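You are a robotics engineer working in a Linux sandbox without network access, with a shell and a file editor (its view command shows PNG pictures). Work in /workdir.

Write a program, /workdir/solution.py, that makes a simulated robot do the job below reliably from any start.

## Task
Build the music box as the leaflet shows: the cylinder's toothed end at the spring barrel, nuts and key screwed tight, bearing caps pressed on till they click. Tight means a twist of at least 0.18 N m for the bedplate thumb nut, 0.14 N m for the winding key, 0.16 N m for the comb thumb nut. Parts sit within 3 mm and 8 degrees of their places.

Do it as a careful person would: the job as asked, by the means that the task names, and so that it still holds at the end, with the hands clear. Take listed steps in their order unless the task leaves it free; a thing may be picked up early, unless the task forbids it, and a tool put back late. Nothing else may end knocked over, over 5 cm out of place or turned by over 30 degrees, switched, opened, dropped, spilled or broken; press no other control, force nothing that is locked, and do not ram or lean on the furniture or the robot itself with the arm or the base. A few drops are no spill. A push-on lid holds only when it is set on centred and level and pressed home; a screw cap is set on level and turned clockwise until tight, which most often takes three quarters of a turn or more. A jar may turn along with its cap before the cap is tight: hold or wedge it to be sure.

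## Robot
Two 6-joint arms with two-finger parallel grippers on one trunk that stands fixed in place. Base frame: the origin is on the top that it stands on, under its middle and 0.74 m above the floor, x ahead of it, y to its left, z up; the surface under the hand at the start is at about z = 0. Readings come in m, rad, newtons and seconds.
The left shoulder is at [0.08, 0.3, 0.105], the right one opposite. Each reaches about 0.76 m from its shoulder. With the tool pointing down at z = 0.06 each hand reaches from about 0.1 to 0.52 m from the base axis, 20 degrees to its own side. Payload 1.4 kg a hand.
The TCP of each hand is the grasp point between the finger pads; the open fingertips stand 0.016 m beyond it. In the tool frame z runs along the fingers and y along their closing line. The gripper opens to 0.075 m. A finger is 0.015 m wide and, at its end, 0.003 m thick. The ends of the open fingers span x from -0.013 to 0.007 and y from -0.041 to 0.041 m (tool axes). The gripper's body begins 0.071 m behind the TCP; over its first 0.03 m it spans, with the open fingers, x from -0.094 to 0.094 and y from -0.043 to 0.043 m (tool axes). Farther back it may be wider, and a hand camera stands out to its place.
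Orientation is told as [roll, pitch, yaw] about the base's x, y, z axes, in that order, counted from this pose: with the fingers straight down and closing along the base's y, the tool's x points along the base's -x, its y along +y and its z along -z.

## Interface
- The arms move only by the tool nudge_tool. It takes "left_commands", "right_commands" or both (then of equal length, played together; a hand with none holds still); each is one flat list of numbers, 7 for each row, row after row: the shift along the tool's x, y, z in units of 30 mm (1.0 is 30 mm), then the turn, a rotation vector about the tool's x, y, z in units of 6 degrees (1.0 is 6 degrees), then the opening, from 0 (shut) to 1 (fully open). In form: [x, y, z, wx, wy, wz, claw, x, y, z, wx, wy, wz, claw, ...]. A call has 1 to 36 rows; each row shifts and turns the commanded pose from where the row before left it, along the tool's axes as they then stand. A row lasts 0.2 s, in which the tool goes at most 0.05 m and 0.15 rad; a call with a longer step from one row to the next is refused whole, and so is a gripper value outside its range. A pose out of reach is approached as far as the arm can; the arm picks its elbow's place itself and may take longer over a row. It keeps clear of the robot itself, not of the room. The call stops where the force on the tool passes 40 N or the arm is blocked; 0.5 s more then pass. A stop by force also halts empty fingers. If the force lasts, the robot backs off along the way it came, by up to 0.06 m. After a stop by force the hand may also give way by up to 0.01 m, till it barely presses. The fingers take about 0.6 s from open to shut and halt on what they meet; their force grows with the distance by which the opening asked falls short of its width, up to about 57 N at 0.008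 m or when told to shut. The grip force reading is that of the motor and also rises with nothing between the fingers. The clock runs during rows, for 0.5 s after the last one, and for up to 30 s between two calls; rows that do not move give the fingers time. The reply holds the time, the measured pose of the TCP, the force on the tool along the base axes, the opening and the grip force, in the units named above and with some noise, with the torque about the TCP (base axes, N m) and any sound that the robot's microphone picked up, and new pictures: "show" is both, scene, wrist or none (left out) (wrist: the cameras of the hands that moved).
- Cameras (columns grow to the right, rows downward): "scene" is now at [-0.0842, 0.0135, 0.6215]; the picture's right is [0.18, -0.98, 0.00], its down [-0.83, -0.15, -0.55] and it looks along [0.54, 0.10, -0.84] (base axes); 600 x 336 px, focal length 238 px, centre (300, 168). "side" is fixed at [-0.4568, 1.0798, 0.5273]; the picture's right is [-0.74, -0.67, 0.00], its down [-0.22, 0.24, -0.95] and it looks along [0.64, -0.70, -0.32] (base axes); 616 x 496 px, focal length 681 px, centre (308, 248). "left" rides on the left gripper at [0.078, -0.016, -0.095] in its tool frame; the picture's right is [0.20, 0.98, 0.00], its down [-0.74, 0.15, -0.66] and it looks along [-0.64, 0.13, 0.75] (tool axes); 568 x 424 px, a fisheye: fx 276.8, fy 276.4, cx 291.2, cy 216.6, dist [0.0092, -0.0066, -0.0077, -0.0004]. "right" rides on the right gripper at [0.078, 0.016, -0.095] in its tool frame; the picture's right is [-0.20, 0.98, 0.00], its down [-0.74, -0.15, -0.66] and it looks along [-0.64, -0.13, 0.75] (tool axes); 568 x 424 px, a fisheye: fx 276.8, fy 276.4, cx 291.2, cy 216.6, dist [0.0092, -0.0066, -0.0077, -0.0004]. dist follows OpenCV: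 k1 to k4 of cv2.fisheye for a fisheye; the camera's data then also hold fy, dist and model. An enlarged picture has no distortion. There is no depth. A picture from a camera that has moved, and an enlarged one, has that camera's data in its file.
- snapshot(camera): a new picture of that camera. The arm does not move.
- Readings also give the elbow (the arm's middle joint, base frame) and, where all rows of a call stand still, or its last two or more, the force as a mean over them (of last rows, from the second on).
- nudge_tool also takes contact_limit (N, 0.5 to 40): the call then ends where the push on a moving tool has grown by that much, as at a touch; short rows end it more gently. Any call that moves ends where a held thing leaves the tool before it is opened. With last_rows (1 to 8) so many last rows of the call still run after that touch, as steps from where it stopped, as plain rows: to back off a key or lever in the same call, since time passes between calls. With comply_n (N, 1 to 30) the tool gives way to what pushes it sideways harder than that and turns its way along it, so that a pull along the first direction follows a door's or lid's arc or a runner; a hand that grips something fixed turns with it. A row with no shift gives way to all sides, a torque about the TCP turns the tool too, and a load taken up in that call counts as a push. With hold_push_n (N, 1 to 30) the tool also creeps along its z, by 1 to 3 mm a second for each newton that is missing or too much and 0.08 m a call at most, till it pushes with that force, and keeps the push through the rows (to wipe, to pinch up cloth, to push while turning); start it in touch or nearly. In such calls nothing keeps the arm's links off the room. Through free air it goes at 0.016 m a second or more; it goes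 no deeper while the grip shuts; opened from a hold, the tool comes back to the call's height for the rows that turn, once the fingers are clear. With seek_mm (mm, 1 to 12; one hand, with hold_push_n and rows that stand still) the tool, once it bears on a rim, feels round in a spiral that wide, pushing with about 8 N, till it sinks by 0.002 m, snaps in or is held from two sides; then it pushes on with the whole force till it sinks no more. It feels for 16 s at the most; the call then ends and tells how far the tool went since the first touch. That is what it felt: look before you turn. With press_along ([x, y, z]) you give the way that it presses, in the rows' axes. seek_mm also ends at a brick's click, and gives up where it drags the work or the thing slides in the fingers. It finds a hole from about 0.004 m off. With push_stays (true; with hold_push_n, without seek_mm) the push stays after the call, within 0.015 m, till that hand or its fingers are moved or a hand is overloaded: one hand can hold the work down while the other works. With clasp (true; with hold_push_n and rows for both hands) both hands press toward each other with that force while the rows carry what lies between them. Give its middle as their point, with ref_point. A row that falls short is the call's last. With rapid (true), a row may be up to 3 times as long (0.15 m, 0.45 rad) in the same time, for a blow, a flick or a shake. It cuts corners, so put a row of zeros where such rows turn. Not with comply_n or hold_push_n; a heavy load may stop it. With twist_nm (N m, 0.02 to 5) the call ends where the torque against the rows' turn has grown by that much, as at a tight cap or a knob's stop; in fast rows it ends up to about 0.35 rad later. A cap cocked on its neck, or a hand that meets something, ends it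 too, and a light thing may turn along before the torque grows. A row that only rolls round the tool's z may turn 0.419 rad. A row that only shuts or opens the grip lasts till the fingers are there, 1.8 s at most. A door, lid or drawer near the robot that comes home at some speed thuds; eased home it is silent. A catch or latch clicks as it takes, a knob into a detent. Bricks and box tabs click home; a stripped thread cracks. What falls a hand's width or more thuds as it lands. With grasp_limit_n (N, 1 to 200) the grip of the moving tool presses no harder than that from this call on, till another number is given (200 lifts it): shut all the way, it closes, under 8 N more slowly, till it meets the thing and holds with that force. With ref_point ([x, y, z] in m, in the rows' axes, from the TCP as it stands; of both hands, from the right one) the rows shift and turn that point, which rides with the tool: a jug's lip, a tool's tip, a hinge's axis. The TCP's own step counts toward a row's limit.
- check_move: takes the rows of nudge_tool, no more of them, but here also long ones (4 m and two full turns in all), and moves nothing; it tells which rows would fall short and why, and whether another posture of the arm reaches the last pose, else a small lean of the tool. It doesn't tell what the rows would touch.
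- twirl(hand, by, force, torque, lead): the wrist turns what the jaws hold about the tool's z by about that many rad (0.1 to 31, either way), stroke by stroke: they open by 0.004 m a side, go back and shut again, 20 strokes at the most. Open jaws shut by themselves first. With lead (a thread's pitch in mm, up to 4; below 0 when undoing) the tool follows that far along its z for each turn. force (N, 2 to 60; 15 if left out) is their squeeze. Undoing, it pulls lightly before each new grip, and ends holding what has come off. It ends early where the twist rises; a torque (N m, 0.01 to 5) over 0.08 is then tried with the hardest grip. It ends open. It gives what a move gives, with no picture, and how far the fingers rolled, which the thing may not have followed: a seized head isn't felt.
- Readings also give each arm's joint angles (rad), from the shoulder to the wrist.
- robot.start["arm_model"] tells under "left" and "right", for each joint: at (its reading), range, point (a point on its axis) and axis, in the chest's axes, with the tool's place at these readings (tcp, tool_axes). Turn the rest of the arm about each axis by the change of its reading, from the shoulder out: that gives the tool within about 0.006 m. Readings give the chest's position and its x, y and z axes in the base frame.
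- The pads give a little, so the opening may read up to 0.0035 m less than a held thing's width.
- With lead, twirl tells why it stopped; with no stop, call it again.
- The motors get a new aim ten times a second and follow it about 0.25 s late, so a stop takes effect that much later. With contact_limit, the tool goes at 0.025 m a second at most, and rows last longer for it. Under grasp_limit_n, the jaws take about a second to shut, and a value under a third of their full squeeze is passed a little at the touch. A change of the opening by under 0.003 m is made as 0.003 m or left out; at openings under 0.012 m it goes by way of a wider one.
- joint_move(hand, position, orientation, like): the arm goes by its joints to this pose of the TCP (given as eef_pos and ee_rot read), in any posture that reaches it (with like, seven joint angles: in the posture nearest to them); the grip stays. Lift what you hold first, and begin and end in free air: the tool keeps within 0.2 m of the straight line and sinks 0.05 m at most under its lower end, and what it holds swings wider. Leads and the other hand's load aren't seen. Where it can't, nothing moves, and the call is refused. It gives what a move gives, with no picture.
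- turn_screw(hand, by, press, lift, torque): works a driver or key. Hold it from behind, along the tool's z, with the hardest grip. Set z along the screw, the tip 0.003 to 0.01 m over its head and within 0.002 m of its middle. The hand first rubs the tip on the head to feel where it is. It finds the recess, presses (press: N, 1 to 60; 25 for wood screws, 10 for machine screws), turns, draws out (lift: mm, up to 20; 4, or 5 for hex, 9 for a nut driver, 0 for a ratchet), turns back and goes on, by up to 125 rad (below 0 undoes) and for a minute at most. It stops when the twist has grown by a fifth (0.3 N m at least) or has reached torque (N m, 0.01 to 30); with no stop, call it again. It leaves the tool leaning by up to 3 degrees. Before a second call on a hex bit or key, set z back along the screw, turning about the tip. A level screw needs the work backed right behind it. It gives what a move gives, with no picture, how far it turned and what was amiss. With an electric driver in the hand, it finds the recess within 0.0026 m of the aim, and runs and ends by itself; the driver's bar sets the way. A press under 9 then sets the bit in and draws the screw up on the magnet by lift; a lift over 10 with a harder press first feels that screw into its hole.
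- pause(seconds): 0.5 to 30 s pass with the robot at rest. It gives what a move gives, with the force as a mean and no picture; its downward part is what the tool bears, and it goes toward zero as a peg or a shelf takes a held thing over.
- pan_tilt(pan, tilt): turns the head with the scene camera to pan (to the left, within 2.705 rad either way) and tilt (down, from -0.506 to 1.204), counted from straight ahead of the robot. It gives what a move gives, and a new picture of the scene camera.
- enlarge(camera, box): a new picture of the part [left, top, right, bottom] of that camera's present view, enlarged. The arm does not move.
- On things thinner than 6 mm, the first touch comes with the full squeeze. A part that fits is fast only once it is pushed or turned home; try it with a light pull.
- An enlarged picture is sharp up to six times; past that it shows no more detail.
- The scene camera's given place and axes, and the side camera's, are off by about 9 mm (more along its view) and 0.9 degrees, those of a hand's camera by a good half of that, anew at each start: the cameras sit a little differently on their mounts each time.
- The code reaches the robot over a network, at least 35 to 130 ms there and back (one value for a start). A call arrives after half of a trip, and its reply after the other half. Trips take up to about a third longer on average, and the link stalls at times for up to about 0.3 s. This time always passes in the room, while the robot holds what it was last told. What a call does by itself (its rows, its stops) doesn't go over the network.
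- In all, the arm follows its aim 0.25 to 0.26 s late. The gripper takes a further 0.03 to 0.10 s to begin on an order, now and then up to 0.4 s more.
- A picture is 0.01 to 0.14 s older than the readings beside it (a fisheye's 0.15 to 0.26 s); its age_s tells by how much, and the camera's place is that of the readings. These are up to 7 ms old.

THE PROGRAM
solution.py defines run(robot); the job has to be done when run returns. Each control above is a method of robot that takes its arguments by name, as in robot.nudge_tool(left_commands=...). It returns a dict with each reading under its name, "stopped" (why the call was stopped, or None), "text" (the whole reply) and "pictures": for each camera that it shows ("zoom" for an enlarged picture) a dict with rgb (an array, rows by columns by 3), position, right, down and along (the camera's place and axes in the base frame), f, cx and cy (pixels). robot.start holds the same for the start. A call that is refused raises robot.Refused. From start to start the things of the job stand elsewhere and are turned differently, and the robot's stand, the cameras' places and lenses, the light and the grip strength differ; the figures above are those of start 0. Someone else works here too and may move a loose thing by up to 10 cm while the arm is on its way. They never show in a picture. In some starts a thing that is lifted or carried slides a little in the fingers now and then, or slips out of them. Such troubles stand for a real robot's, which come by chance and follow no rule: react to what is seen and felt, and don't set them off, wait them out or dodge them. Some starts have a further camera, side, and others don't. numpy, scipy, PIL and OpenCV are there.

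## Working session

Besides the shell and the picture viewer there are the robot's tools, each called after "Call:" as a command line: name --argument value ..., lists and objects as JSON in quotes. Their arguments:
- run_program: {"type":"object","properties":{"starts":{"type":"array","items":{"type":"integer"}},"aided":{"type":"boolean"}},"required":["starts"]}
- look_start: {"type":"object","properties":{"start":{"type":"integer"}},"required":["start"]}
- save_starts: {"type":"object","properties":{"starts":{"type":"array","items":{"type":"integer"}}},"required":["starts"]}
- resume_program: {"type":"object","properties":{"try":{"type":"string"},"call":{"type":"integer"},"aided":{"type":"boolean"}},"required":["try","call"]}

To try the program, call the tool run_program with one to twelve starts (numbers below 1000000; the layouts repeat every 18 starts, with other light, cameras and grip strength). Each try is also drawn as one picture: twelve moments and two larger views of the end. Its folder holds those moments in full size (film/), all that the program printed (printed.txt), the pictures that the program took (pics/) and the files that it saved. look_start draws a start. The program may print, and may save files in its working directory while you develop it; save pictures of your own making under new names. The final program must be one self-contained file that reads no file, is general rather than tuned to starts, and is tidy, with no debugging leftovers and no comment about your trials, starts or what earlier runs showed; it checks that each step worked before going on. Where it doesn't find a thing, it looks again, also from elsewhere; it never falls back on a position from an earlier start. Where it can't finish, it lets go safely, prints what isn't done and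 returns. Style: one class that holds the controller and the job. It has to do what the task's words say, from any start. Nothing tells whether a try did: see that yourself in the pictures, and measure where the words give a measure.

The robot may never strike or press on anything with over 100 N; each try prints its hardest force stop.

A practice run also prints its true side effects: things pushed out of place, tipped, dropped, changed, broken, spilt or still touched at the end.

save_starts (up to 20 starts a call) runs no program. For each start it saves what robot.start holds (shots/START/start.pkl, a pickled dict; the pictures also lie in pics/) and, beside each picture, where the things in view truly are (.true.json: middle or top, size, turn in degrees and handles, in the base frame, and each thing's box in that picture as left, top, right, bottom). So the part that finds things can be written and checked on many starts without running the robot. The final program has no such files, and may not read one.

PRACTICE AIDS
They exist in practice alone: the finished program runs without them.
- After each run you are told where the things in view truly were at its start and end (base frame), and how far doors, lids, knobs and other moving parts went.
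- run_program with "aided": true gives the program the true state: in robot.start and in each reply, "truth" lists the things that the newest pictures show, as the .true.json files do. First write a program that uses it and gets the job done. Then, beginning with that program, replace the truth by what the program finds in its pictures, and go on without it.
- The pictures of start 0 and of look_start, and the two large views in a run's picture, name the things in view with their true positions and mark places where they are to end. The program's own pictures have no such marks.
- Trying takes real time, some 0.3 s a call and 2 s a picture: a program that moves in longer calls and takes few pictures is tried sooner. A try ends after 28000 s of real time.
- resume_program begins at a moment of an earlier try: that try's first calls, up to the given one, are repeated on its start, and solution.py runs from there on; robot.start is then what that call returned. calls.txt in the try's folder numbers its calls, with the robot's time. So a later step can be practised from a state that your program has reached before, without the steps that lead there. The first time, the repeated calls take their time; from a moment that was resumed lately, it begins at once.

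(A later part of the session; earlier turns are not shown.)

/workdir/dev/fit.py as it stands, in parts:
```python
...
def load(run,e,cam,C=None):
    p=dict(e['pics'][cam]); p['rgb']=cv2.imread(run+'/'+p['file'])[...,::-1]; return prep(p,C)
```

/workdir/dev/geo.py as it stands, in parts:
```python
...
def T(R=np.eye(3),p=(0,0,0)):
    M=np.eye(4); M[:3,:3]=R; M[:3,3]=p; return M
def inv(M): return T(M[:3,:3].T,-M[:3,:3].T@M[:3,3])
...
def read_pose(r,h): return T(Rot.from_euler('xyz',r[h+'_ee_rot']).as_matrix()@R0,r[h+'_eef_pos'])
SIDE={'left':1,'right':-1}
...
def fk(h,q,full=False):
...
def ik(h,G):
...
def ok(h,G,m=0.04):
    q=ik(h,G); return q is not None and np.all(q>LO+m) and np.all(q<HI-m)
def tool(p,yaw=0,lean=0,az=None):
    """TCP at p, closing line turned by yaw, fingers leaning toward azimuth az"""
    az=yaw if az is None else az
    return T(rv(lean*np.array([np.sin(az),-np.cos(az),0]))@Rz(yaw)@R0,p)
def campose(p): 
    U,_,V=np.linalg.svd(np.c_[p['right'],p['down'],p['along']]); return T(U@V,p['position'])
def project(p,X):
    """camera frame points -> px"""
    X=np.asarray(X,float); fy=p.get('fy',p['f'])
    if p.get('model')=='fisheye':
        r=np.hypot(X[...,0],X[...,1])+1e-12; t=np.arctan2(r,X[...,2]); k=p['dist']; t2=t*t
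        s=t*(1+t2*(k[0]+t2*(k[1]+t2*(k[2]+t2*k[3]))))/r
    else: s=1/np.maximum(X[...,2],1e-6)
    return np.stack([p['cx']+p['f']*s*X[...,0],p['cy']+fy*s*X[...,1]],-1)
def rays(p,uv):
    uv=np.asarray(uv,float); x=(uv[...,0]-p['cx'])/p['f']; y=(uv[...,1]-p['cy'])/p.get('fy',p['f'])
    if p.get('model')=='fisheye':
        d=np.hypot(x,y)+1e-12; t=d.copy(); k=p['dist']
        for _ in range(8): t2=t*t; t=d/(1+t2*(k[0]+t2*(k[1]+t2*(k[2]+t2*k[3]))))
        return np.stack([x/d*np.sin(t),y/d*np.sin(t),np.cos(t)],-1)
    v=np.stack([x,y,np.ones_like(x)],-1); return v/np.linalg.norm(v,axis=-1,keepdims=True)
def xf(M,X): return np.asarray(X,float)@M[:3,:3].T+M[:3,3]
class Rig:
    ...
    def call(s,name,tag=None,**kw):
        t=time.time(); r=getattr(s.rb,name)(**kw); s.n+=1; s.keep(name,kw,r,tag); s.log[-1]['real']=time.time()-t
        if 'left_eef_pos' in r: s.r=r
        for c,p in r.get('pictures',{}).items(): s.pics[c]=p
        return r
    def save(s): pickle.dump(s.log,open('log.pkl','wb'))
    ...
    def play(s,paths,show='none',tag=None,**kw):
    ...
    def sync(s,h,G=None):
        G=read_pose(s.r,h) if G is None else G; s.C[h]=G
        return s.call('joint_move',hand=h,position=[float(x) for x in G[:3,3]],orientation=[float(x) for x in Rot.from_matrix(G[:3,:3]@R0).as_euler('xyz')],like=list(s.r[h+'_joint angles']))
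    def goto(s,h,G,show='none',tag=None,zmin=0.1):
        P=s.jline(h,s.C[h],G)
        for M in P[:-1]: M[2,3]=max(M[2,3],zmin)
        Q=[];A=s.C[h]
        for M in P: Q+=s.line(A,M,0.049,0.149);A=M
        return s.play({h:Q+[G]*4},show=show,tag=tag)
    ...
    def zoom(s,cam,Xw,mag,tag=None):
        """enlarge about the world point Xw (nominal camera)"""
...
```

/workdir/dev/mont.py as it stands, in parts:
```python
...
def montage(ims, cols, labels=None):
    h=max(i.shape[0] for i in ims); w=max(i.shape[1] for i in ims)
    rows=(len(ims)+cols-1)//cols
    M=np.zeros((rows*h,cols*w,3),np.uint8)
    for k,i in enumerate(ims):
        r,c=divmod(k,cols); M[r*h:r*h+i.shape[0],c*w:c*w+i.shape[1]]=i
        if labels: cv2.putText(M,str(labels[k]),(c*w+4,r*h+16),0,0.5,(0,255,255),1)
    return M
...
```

View /workdir/dev/m1.png

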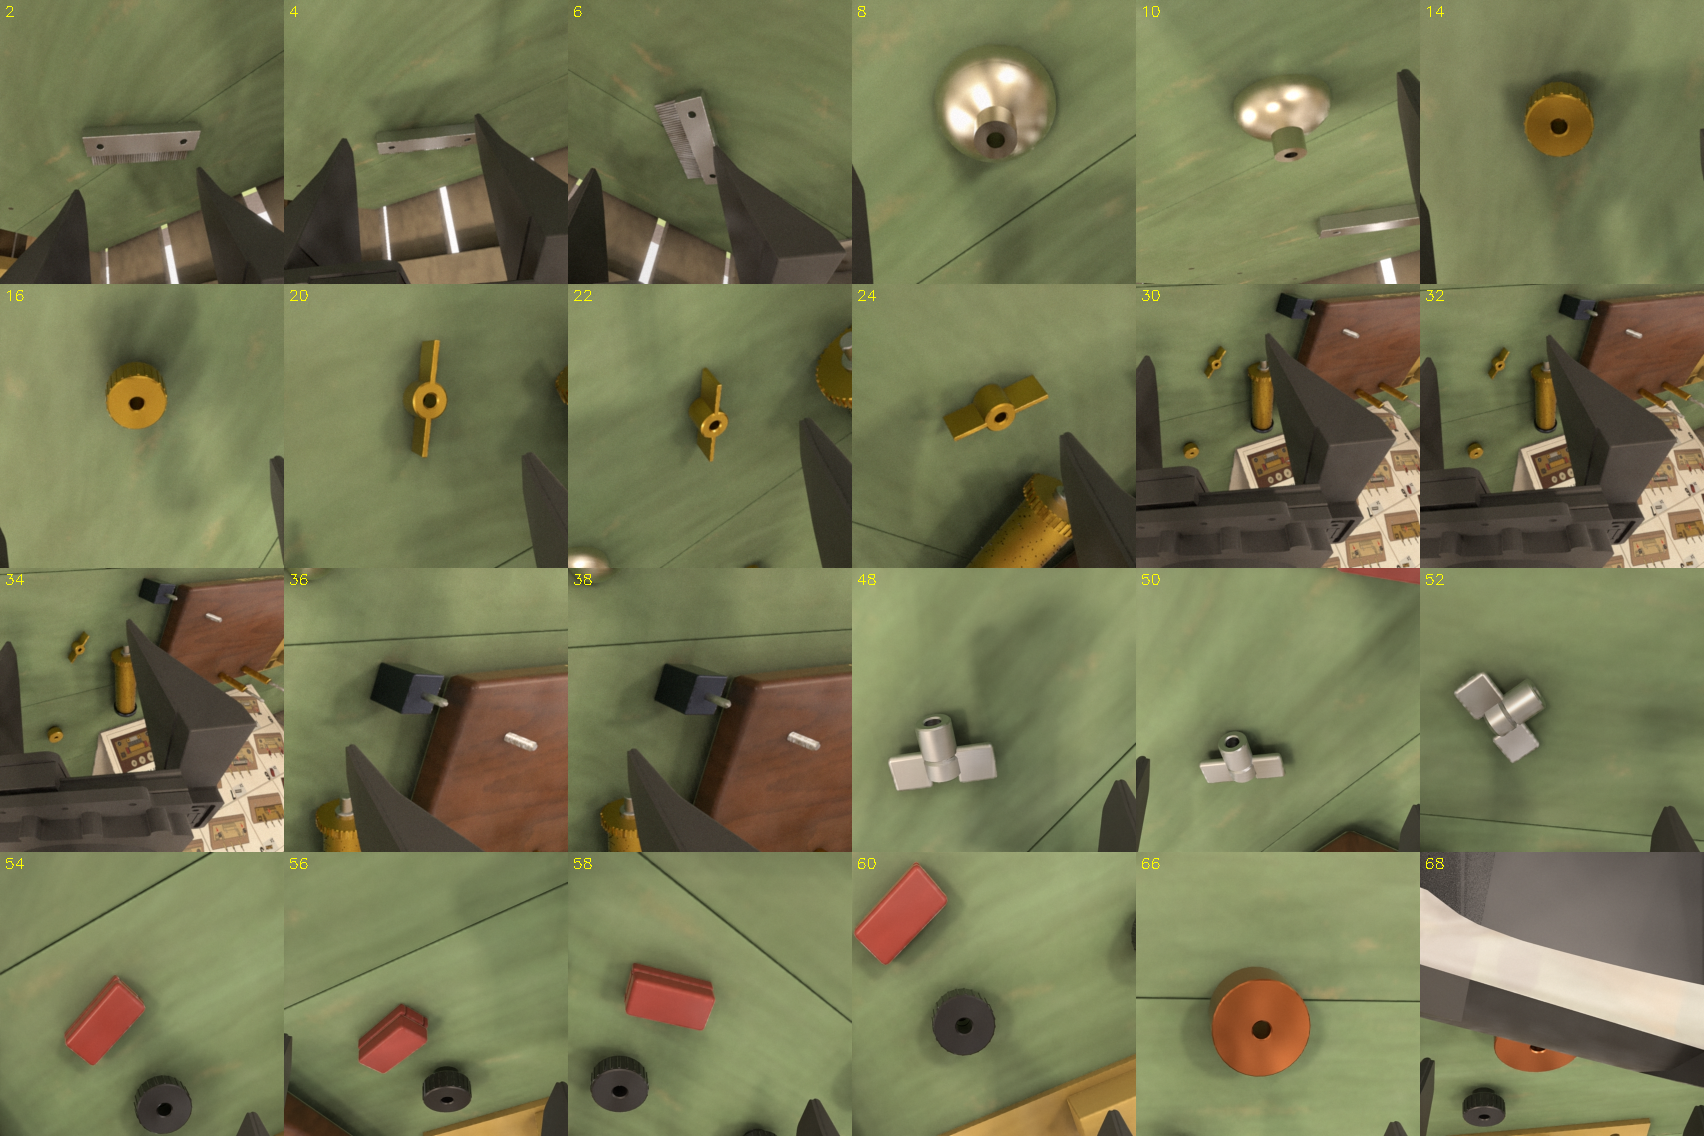

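```bash
cd /workdir; cat > solution.py <<'E'
import sys; sys.path.insert(0,'/workdir/dev')
from geo import *
def run(robot):
    s=Rig(robot); rng=np.random.default_rng(0); h='left'
    eye=np.array(robot.start['pictures']['scene']['position'])
    s.sync('left',s.C['left'].copy()); s.sync('right',s.C['right'].copy())
    s.goto('right',tool([0.33,-0.35,0.16],0,0.1))
    for g in (1.0,0.4):
        s.g['right']=g; s.play({'right':[s.C['right']]*8},show='wrist',tag='finger')
        s.call('enlarge',tag='finger',camera='right',box=[170,130,410,370])
    s.call('pan_tilt',pan=0.3,tilt=0.6)
    for name,k,sg in (('y',1,1),('y',1,-1),('x',0,-1),('x',0,1)):
        best=None
        for i in range(6000):
            c=np.array([rng.uniform(.25,.45),rng.uniform(0.0,.25),rng.uniform(.28,.45)]); v=c-eye; v/=np.linalg.norm(v)
            z=np.cross(v,rng.normal(size=3)); z/=np.linalg.norm(z)
            R=np.c_[np.cross(sg*v,z),sg*v,z] if k==1 else np.c_[sg*v,np.cross(z,sg*v),z]
            G=T(R,c+0.04*z); q=ik(h,G)
            if not ok(h,G,0.1) or q[2]>2.3: continue
            _,_,P,_=fk(h,q,True); pts=np.vstack([np.linspace(P[1],P[2],6),np.linspace(P[2],P[3],6)])-eye
            cl=np.min(np.linalg.norm(pts-np.outer(pts@v,v),axis=1))
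            if best is None or cl>best[0]: best=(cl,G,c)
        if best is None: print('none',name,sg); continue
        s.goto(h,best[1],show='scene',tag='hand',zmin=0.12); c=xf(read_pose(s.r,h),[0,0,-0.07])
        s.zoom('scene',c,2.2,tag='hand'); s.zoom('scene',xf(read_pose(s.r,h),[-0.01,0,-0.01]),6,tag='hand')
    s.save()
E
```

```text
(no output)
```

Call:
run_program --starts '[0]'

```text
start 0: the program ran to its end; ended at 31 s after 17 calls; force stops 0; side effects: none; picture: runs/009_start0/film.png
truly, at the start (base frame, m): bedplate middle [0.457, 0.401, 0.026], turned -86.0 degrees; spring barrel middle [0.342, 0.457, 0.012], turned 11.0 degrees; pinned cylinder middle [0.459, -0.19, 0.018], turned -93.0 degrees; steel comb middle [0.356, -0.125, 0.006], turned 7.0 degrees; governor middle [0.434, -0.375, 0.024], turned -89.0 degrees; governor fan middle [0.361, -0.313, 0.007], turned 63.0 degrees; large bell middle [0.594, -0.176, 0.013], turned 179.0 degrees; middle bell middle [0.17, 0.104, 0.013], turned -142.0 degrees; small bell middle [0.293, -0.356, 0.013], turned -140.0 degrees; bedplate thumb nut middle [0.327, 0.279, 0.009], turned 177.0 degrees; bedplate thumb nut middle [0.256, 0.279, 0.009], turned -54.0 degrees; winding key middle [0.229, 0.213, 0.007], turned -20.0 degrees; bearing cap middle [0.244, 0.418, 0.008], turned -125.0 degrees; bearing cap middle [0.123, 0.358, 0.008], turned 119.0 degrees; comb thumb nut middle [0.262, -0.179, 0.009], turned -93.0 degrees; comb thumb nut middle [0.355, -0.227, 0.009], turned -150.0 degrees
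truly, at the end (base frame, m): bedplate middle [0.457, 0.401, 0.026], turned -86.0 degrees; spring barrel middle [0.342, 0.457, 0.012], turned 11.0 degrees; pinned cylinder middle [0.459, -0.19, 0.018], turned -93.0 degrees; steel comb middle [0.356, -0.125, 0.006], turned 7.0 degrees; governor middle [0.434, -0.375, 0.024], turned -89.0 degrees; governor fan middle [0.361, -0.313, 0.007], turned 63.0 degrees; large bell middle [0.594, -0.176, 0.013], turned 179.0 degrees; middle bell middle [0.17, 0.104, 0.013], turned -142.0 degrees; small bell middle [0.293, -0.356, 0.013], turned -140.0 degrees; bedplate thumb nut middle [0.327, 0.279, 0.009], turned 177.0 degrees; bedplate thumb nut middle [0.256, 0.279, 0.009], turned -54.0 degrees; winding key middle [0.229, 0.213, 0.007], turned -20.0 degrees; bearing cap middle [0.244, 0.418, 0.008], turned -125.0 degrees; bearing cap middle [0.123, 0.358, 0.008], turned 119.0 degrees; comb thumb nut middle [0.262, -0.179, 0.009], turned -93.0 degrees; comb thumb nut middle [0.355, -0.227, 0.009], turned -150.0 degrees
none y -1
```

```bash
cd /workdir; python3 - <<'E'
import sys; sys.path.insert(0,'dev')
from geo import *; from mont import montage
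run='runs/009_start0'; log=pickle.load(open(run+'/log.pkl','rb')); ims=[]; last=None
for e in log:
    if 'left_eef_pos' in e: last=e
    if e['tag']=='hand' and 'zoom' in e['pics']:
        p=e['pics']['zoom']; im=cv2.imread(run+'/'+p['file']); A=inv(campose(p))@read_pose(last,'left')
        k=1 if abs(A[2,1])>abs(A[2,0]) else 0
        for a in np.arange(-0.12,0.121,0.02):
            for z in np.arange(-0.2,0.021,0.02):
                X=np.array([a,0,z]) if k==1 else np.array([0,a,z]); u,v=project(p,xf(A,X))
                cv2.circle(im,(int(u),int(v)),2 if abs(a)+abs(z)<1e-6 else 1,(0,0,255) if abs(a)<1e-6 or abs(z)<1e-6 else (0,255,255),-1)
        ims.append(im)
cv2.imwrite('dev/m1.png',montage(ims,2))
ims=[cv2.imread(run+'/'+e['pics'][c]['file']) for e in log if e['tag']=='finger' for c in e['pics']]
cv2.imwrite('dev/m2.png',montage([ims[0],ims[1],ims[3]],3))
E
```

```text
(no output)
```

View /workdir/dev/m1.png

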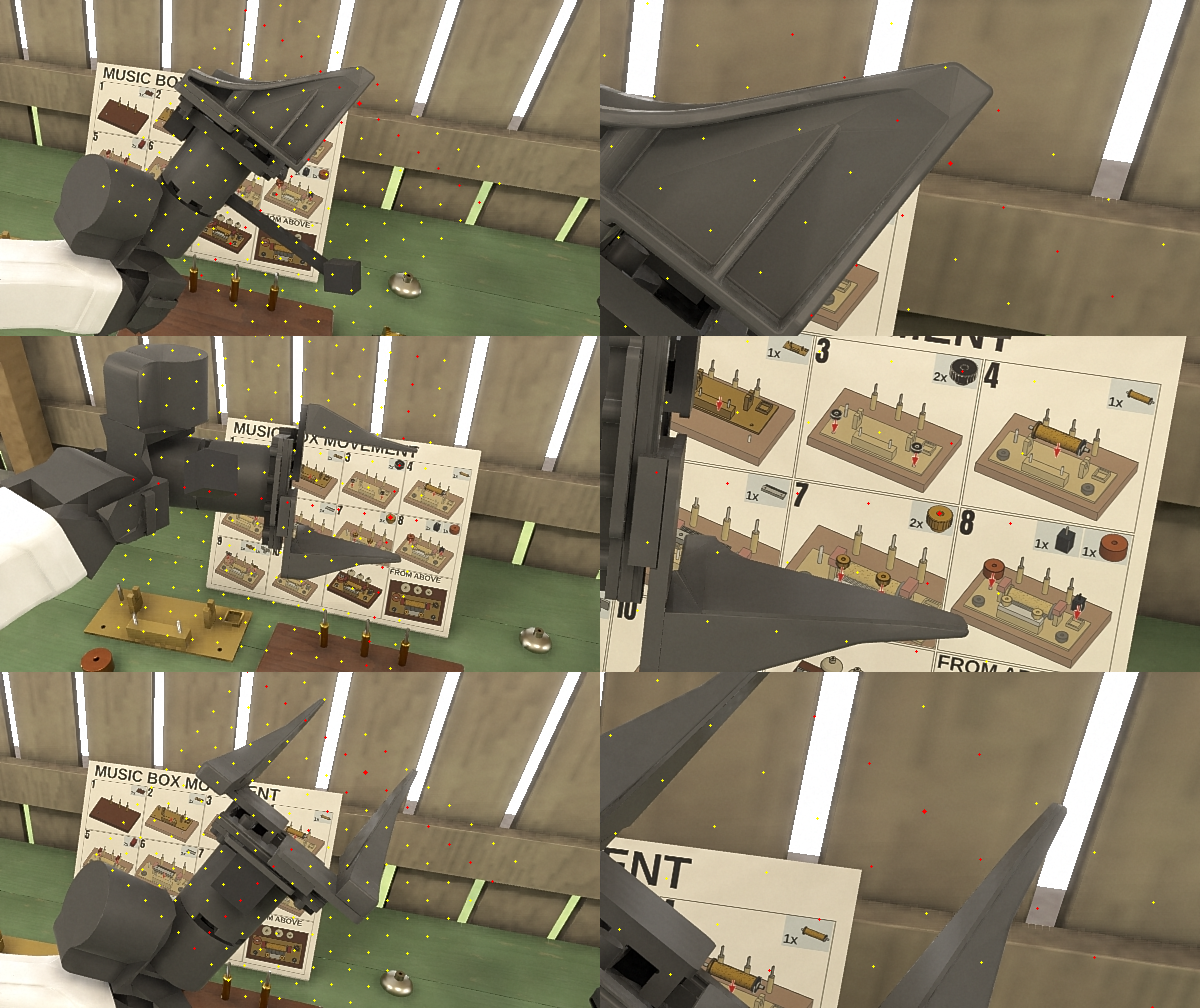

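View /workdir/dev/m2.png

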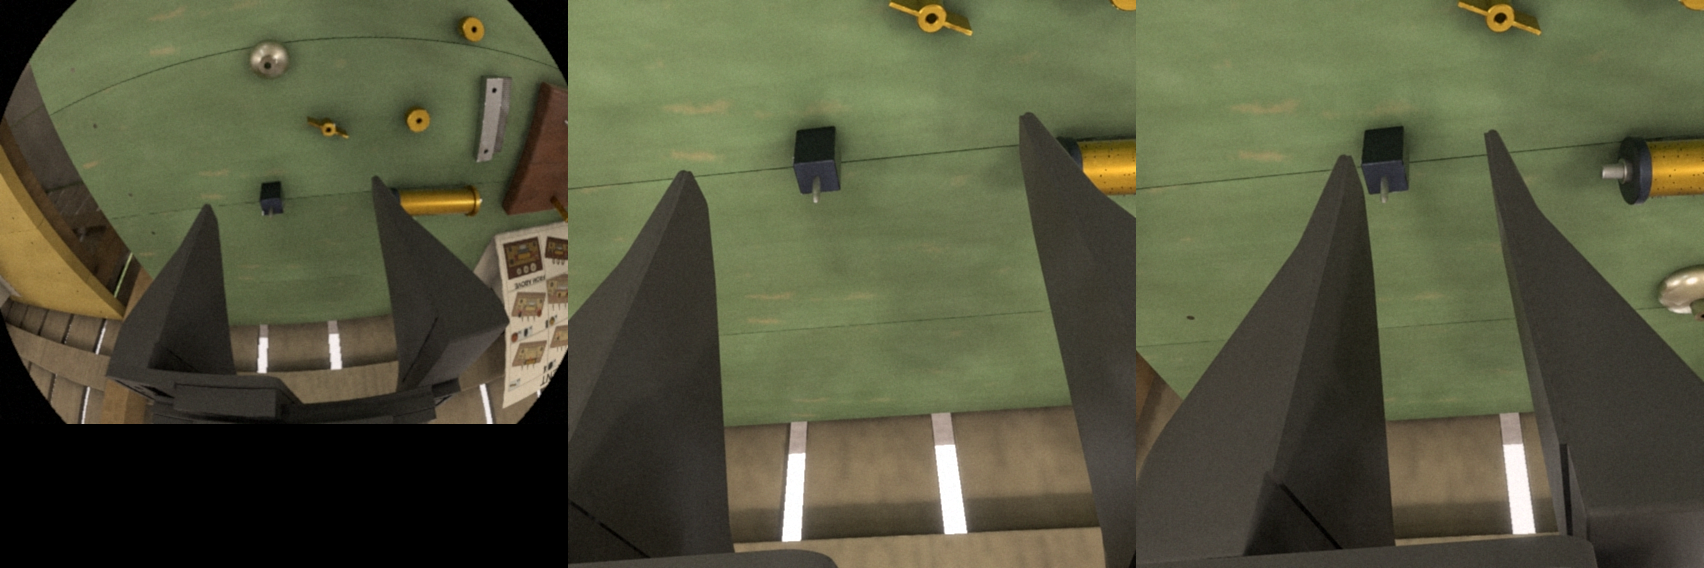

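```bash
cd /workdir; python3 - <<'E'
import sys; sys.path.insert(0,'dev')
from geo import *
np.set_printoptions(precision=1,suppress=True,linewidth=170)
run='runs/009_start0'; log=pickle.load(open(run+'/log.pkl','rb')); Z=[]; last=None
for e in log:
    if 'left_eef_pos' in e: last=e
    if e['tag']=='hand' and 'zoom' in e['pics']: p=e['pics']['zoom']; Z.append((p,inv(read_pose(last,'left'))@campose(p)))
def bp(i,uv,k,val):
    p,A=Z[i]; d=rays(p,np.array(uv,float))@A[:3,:3].T; o=A[:3,3]; return (o+d*((val-o[k])/d[:,k])[:,None])*1e3
P=bp(1,[(391,88),(358,63),(300,70),(230,88),(150,104),(80,113),(0,112),(350,140),(300,208),(250,272),(205,322),(180,333),(100,273),(0,200)],1,-0.040)[:,[0,2]]
b=P[11]-P[13]; a=np.arctan2(b[1],b[0]); print('base line angle',np.degrees(a))
R=np.array([[np.cos(a),np.sin(a)],[-np.sin(a),np.cos(a)]]); print((P-P[0])@R.T); 
o=bp(0,[(374,75)],1,-0.04)[0,[0,2]]
print('finger wide',(bp(0,[(363,67),(300,80),(270,85),(240,85),(210,79),(195,68),(185,85),(298,170),(310,160)],1,-0.045)[:,[0,2]]-o)@R.T)
print('cam',(bp(0,[(325,260),(361,260),(361,292),(325,292),(225,203),(232,195)],1,-0.016)[:,[0,2]]-o)@R.T)
print('body',(bp(0,[(178,85),(165,120),(178,135),(150,170),(215,218),(240,180),(275,172),(60,205),(85,158),(128,160),(165,262)],1,0)[:,[0,2]]-o)@R.T)
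print('x view',bp(4,[(322,28),(200,100),(222,122),(414,98),(385,222),(362,248),(340,232),(340,205),(378,160),(225,150),(300,240)],0,0)[:,1:])
print('x view zoom',bp(5,[(450,131),(462,135),(455,175),(440,250),(425,335),(400,200),(350,262),(296,335)],0,0)[:,1:])
E
```

```text
base line angle 3.9403912849833205
[[  0.    0. ]
 [-10.8   0.4]
 [-21.8  -9.5]
 [-33.7 -23.8]
 [-48.4 -39.5]
 [-62.5 -52.6]
 [-81.  -65.3]
 [  0.1 -16.8]
 [  1.  -38.8]
 [  1.2 -60.4]
 [  0.2 -78.8]
 [ -3.3 -85.3]
 [-31.1 -85.1]
 [-66.1 -85.3]]
finger wide [[ -10.    -0.3]
 [ -40.2  -33.1]
 [ -55.8  -48.6]
 [ -74.1  -61.7]
 [ -95.6  -71.4]
 [-110.1  -71.3]
 [-108.9  -86.5]
 [  -0.5  -87.3]
 [   1.8  -76. ]]
cam [[  63.8 -136.3]
 [  85.  -118.5]
 [ 101.4 -139.4]
 [  80.3 -157.8]
 [ -28.4 -149.4]
 [ -27.8 -140.2]]
body [[-122.4  -94.9]
 [-114.1 -126.6]
 [ -96.9 -130.3]
 [ -99.1 -171.3]
 [ -27.1 -169.7]
 [ -30.  -129. ]
 [ -10.8 -105.2]
 [-149.9 -252.9]
 [-155.2 -200.4]
 [-120.8 -176.5]
 [ -38.6 -231.6]]
x view [[  61.    18.6]
 [  96.8  -83. ]
 [  71.1  -84.3]
 [ -23.8   22.9]
 [ -75.2  -57.4]
 [ -78.   -84.2]
 [ -57.5  -86.4]
 [ -42.4  -70.7]
 [ -37.8  -26.4]
 [  54.   -99.8]
 [ -40.4 -113. ]]
x view zoom [[-22.3  22.2]
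 [-25.3  23.4]
 [-31.6  14.7]
 [-43.1  -2.2]
 [-56.9 -21.4]
 [-26.    0.8]
 [-28.5 -19.9]
 [-32.4 -44.2]]
```

```bash
cd /workdir
cat > solution.py <<'E'
import sys; sys.path.insert(0,'/workdir/dev')
from geo import *
def run(robot):
    s=Rig(robot)
    for h in SIDE: s.sync(h,s.C[h].copy())
    for h in SIDE: s.goto(h,tool([0.28,0.42*SIDE[h],0.13],0.4*SIDE[h],-0.1))
    for g in (1.0,0.55,0.2):
        for h in SIDE: s.g[h]=g
        s.play({h:[s.C[h]]*7 for h in SIDE},show='wrist',tag='finger')
        for h in SIDE: s.call('enlarge',tag='finger',camera=h,box=[176,130,406,360])
    s.save()
E
```

```text
(no output)
```

Call:
run_program --starts '[3,4,5]'

```text
start 3: the program ran to its end; ended at 14 s after 13 calls; force stops 0; side effects: none; picture: runs/010_start3/film.png
truly, at the start (base frame, m): bedplate middle [0.478, 0.664, 0.026], turned 85.0 degrees; spring barrel middle [0.34, 0.728, 0.012], turned 69.0 degrees; pinned cylinder middle [0.491, -0.028, 0.018], turned -92.0 degrees; steel comb middle [0.418, 0.039, 0.006], turned 101.0 degrees; governor middle [0.354, 0.057, 0.024], turned -127.0 degrees; governor fan middle [0.394, -0.17, 0.007], turned -153.0 degrees; large bell middle [0.172, 0.257, 0.013], turned 174.0 degrees; middle bell middle [0.661, -0.065, 0.013], turned 33.0 degrees; small bell middle [0.226, 0.035, 0.013], turned -111.0 degrees; bedplate thumb nut middle [0.309, 0.554, 0.009], turned 13.0 degrees; bedplate thumb nut middle [0.292, 0.492, 0.009], turned 7.0 degrees; winding key middle [0.229, 0.52, 0.007], turned -142.0 degrees; bearing cap middle [0.196, 0.446, 0.008], turned -113.0 degrees; bearing cap middle [0.252, 0.632, 0.008], turned -126.0 degrees; comb thumb nut middle [0.297, -0.048, 0.009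], turned -22.0 degrees; comb thumb nut middle [0.495, -0.156, 0.009], turned 173.0 degrees
truly, at the end (base frame, m): bedplate middle [0.478, 0.664, 0.026], turned 85.0 degrees; spring barrel middle [0.34, 0.728, 0.012], turned 69.0 degrees; pinned cylinder middle [0.491, -0.028, 0.018], turned -92.0 degrees; steel comb middle [0.418, 0.039, 0.006], turned 101.0 degrees; governor middle [0.354, 0.057, 0.024], turned -127.0 degrees; governor fan middle [0.394, -0.17, 0.007], turned -153.0 degrees; large bell middle [0.172, 0.257, 0.013], turned 174.0 degrees; middle bell middle [0.661, -0.065, 0.013], turned 33.0 degrees; small bell middle [0.226, 0.035, 0.013], turned -111.0 degrees; bedplate thumb nut middle [0.309, 0.554, 0.009], turned 13.0 degrees; bedplate thumb nut middle [0.292, 0.492, 0.009], turned 7.0 degrees; winding key middle [0.229, 0.52, 0.007], turned -142.0 degrees; bearing cap middle [0.196, 0.446, 0.008], turned -113.0 degrees; bearing cap middle [0.252, 0.632, 0.008], turned -126.0 degrees; comb thumb nut middle [0.297, -0.048, 0.009], turned -22.0 degrees; comb thumb nut middle [0.495, -0.156, 0.009], turned 173.0 degrees

start 4: the program ran to its end; ended at 13 s after 13 calls; force stops 0; side effects: none; picture: runs/010_start4/film.png
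truly, at the start (base frame, m): bedplate middle [0.467, 0.581, 0.026], turned -93.0 degrees; spring barrel middle [0.34, 0.71, 0.012], turned 172.0 degrees; pinned cylinder middle [0.627, 0.029, 0.018], turned 6.0 degrees; steel comb middle [0.532, -0.145, 0.006], turned 158.0 degrees; governor middle [0.319, -0.239, 0.024], turned 167.0 degrees; governor fan middle [0.202, -0.037, 0.007], turned 0.0 degrees; large bell middle [0.333, -0.073, 0.013], turned -72.0 degrees; middle bell middle [0.208, 0.141, 0.013], turned -28.0 degrees; small bell middle [0.25, -0.08, 0.013], turned 10.0 degrees; bedplate thumb nut middle [0.321, 0.531, 0.009], turned -115.0 degrees; bedplate thumb nut middle [0.261, 0.541, 0.009], turned 6.0 degrees; winding key middle [0.174, 0.393, 0.007], turned 48.0 degrees; bearing cap middle [0.253, 0.591, 0.008], turned -111.0 degrees; bearing cap middle [0.233, 0.649, 0.008], turned -39.0 degrees; comb thumb nut middle [0.374, 0.066, 0.009], turned -120.0 degrees; comb thumb nut middle [0.446, -0.224, 0.009], turned 46.0 degrees
truly, at the end (base frame, m): bedplate middle [0.467, 0.581, 0.026], turned -93.0 degrees; spring barrel middle [0.34, 0.71, 0.012], turned 172.0 degrees; pinned cylinder middle [0.627, 0.029, 0.018], turned 6.0 degrees; steel comb middle [0.532, -0.145, 0.006], turned 158.0 degrees; governor middle [0.319, -0.239, 0.024], turned 167.0 degrees; governor fan middle [0.202, -0.037, 0.007], turned 0.0 degrees; large bell middle [0.333, -0.073, 0.013], turned -72.0 degrees; middle bell middle [0.208, 0.141, 0.013], turned -28.0 degrees; small bell middle [0.25, -0.08, 0.013], turned 10.0 degrees; bedplate thumb nut middle [0.321, 0.531, 0.009], turned -115.0 degrees; bedplate thumb nut middle [0.261, 0.541, 0.009], turned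 6.0 degrees; winding key middle [0.174, 0.393, 0.007], turned 48.0 degrees; bearing cap middle [0.253, 0.591, 0.008], turned -111.0 degrees; bearing cap middle [0.233, 0.649, 0.008], turned -39.0 degrees; comb thumb nut middle [0.374, 0.066, 0.009], turned -120.0 degrees; comb thumb nut middle [0.446, -0.224, 0.009], turned 46.0 degrees

start 5: the program ran to its end; ended at 13 s after 13 calls; force stops 0; side effects: none; picture: runs/010_start5/film.png
truly, at the start (base frame, m): bedplate middle [0.456, 0.663, 0.026], turned -85.0 degrees; spring barrel middle [0.31, 0.808, 0.012], turned -128.0 degrees; pinned cylinder middle [0.5, 0.035, 0.018], turned -146.0 degrees; steel comb middle [0.551, -0.145, 0.006], turned 139.0 degrees; governor middle [0.382, 0.086, 0.024], turned 85.0 degrees; governor fan middle [0.357, -0.183, 0.007], turned -60.0 degrees; large bell middle [0.22, 0.057, 0.013], turned 143.0 degrees; middle bell middle [0.291, -0.033, 0.013], turned -125.0 degrees; small bell middle [0.193, 0.142, 0.013], turned 93.0 degrees; bedplate thumb nut middle [0.349, 0.563, 0.009], turned 118.0 degrees; bedplate thumb nut middle [0.336, 0.514, 0.009], turned 174.0 degrees; winding key middle [0.23, 0.535, 0.007], turned 124.0 degrees; bearing cap middle [0.1, 0.527, 0.008], turned 93.0 degrees; bearing cap middle [0.227, 0.708, 0.008], turned -100.0 degrees; comb thumb nut middle [0.307, 0.057, 0.009], turned 30.0 degrees; comb thumb nut middle [0.441, -0.053, 0.009], turned 64.0 degrees
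truly, at the end (base frame, m): bedplate middle [0.456, 0.663, 0.026], turned -85.0 degrees; spring barrel middle [0.31, 0.808, 0.012], turned -128.0 degrees; pinned cylinder middle [0.5, 0.035, 0.018], turned -146.0 degrees; steel comb middle [0.551, -0.145, 0.006], turned 139.0 degrees; governor middle [0.382, 0.086, 0.024], turned 85.0 degrees; governor fan middle [0.357, -0.183, 0.007], turned -60.0 degrees; large bell middle [0.22, 0.057, 0.013], turned 143.0 degrees; middle bell middle [0.291, -0.033, 0.013], turned -125.0 degrees; small bell middle [0.193, 0.142, 0.013], turned 93.0 degrees; bedplate thumb nut middle [0.349, 0.563, 0.009], turned 118.0 degrees; bedplate thumb nut middle [0.336, 0.514, 0.009], turned 174.0 degrees; winding key middle [0.23, 0.535, 0.007], turned 124.0 degrees; bearing cap middle [0.1, 0.527, 0.008], turned 93.0 degrees; bearing cap middle [0.227, 0.708, 0.008], turned -100.0 degrees; comb thumb nut middle [0.307, 0.057, 0.009], turned 30.0 degrees; comb thumb nut middle [0.441, -0.053, 0.009], turned 64.0 degrees
```

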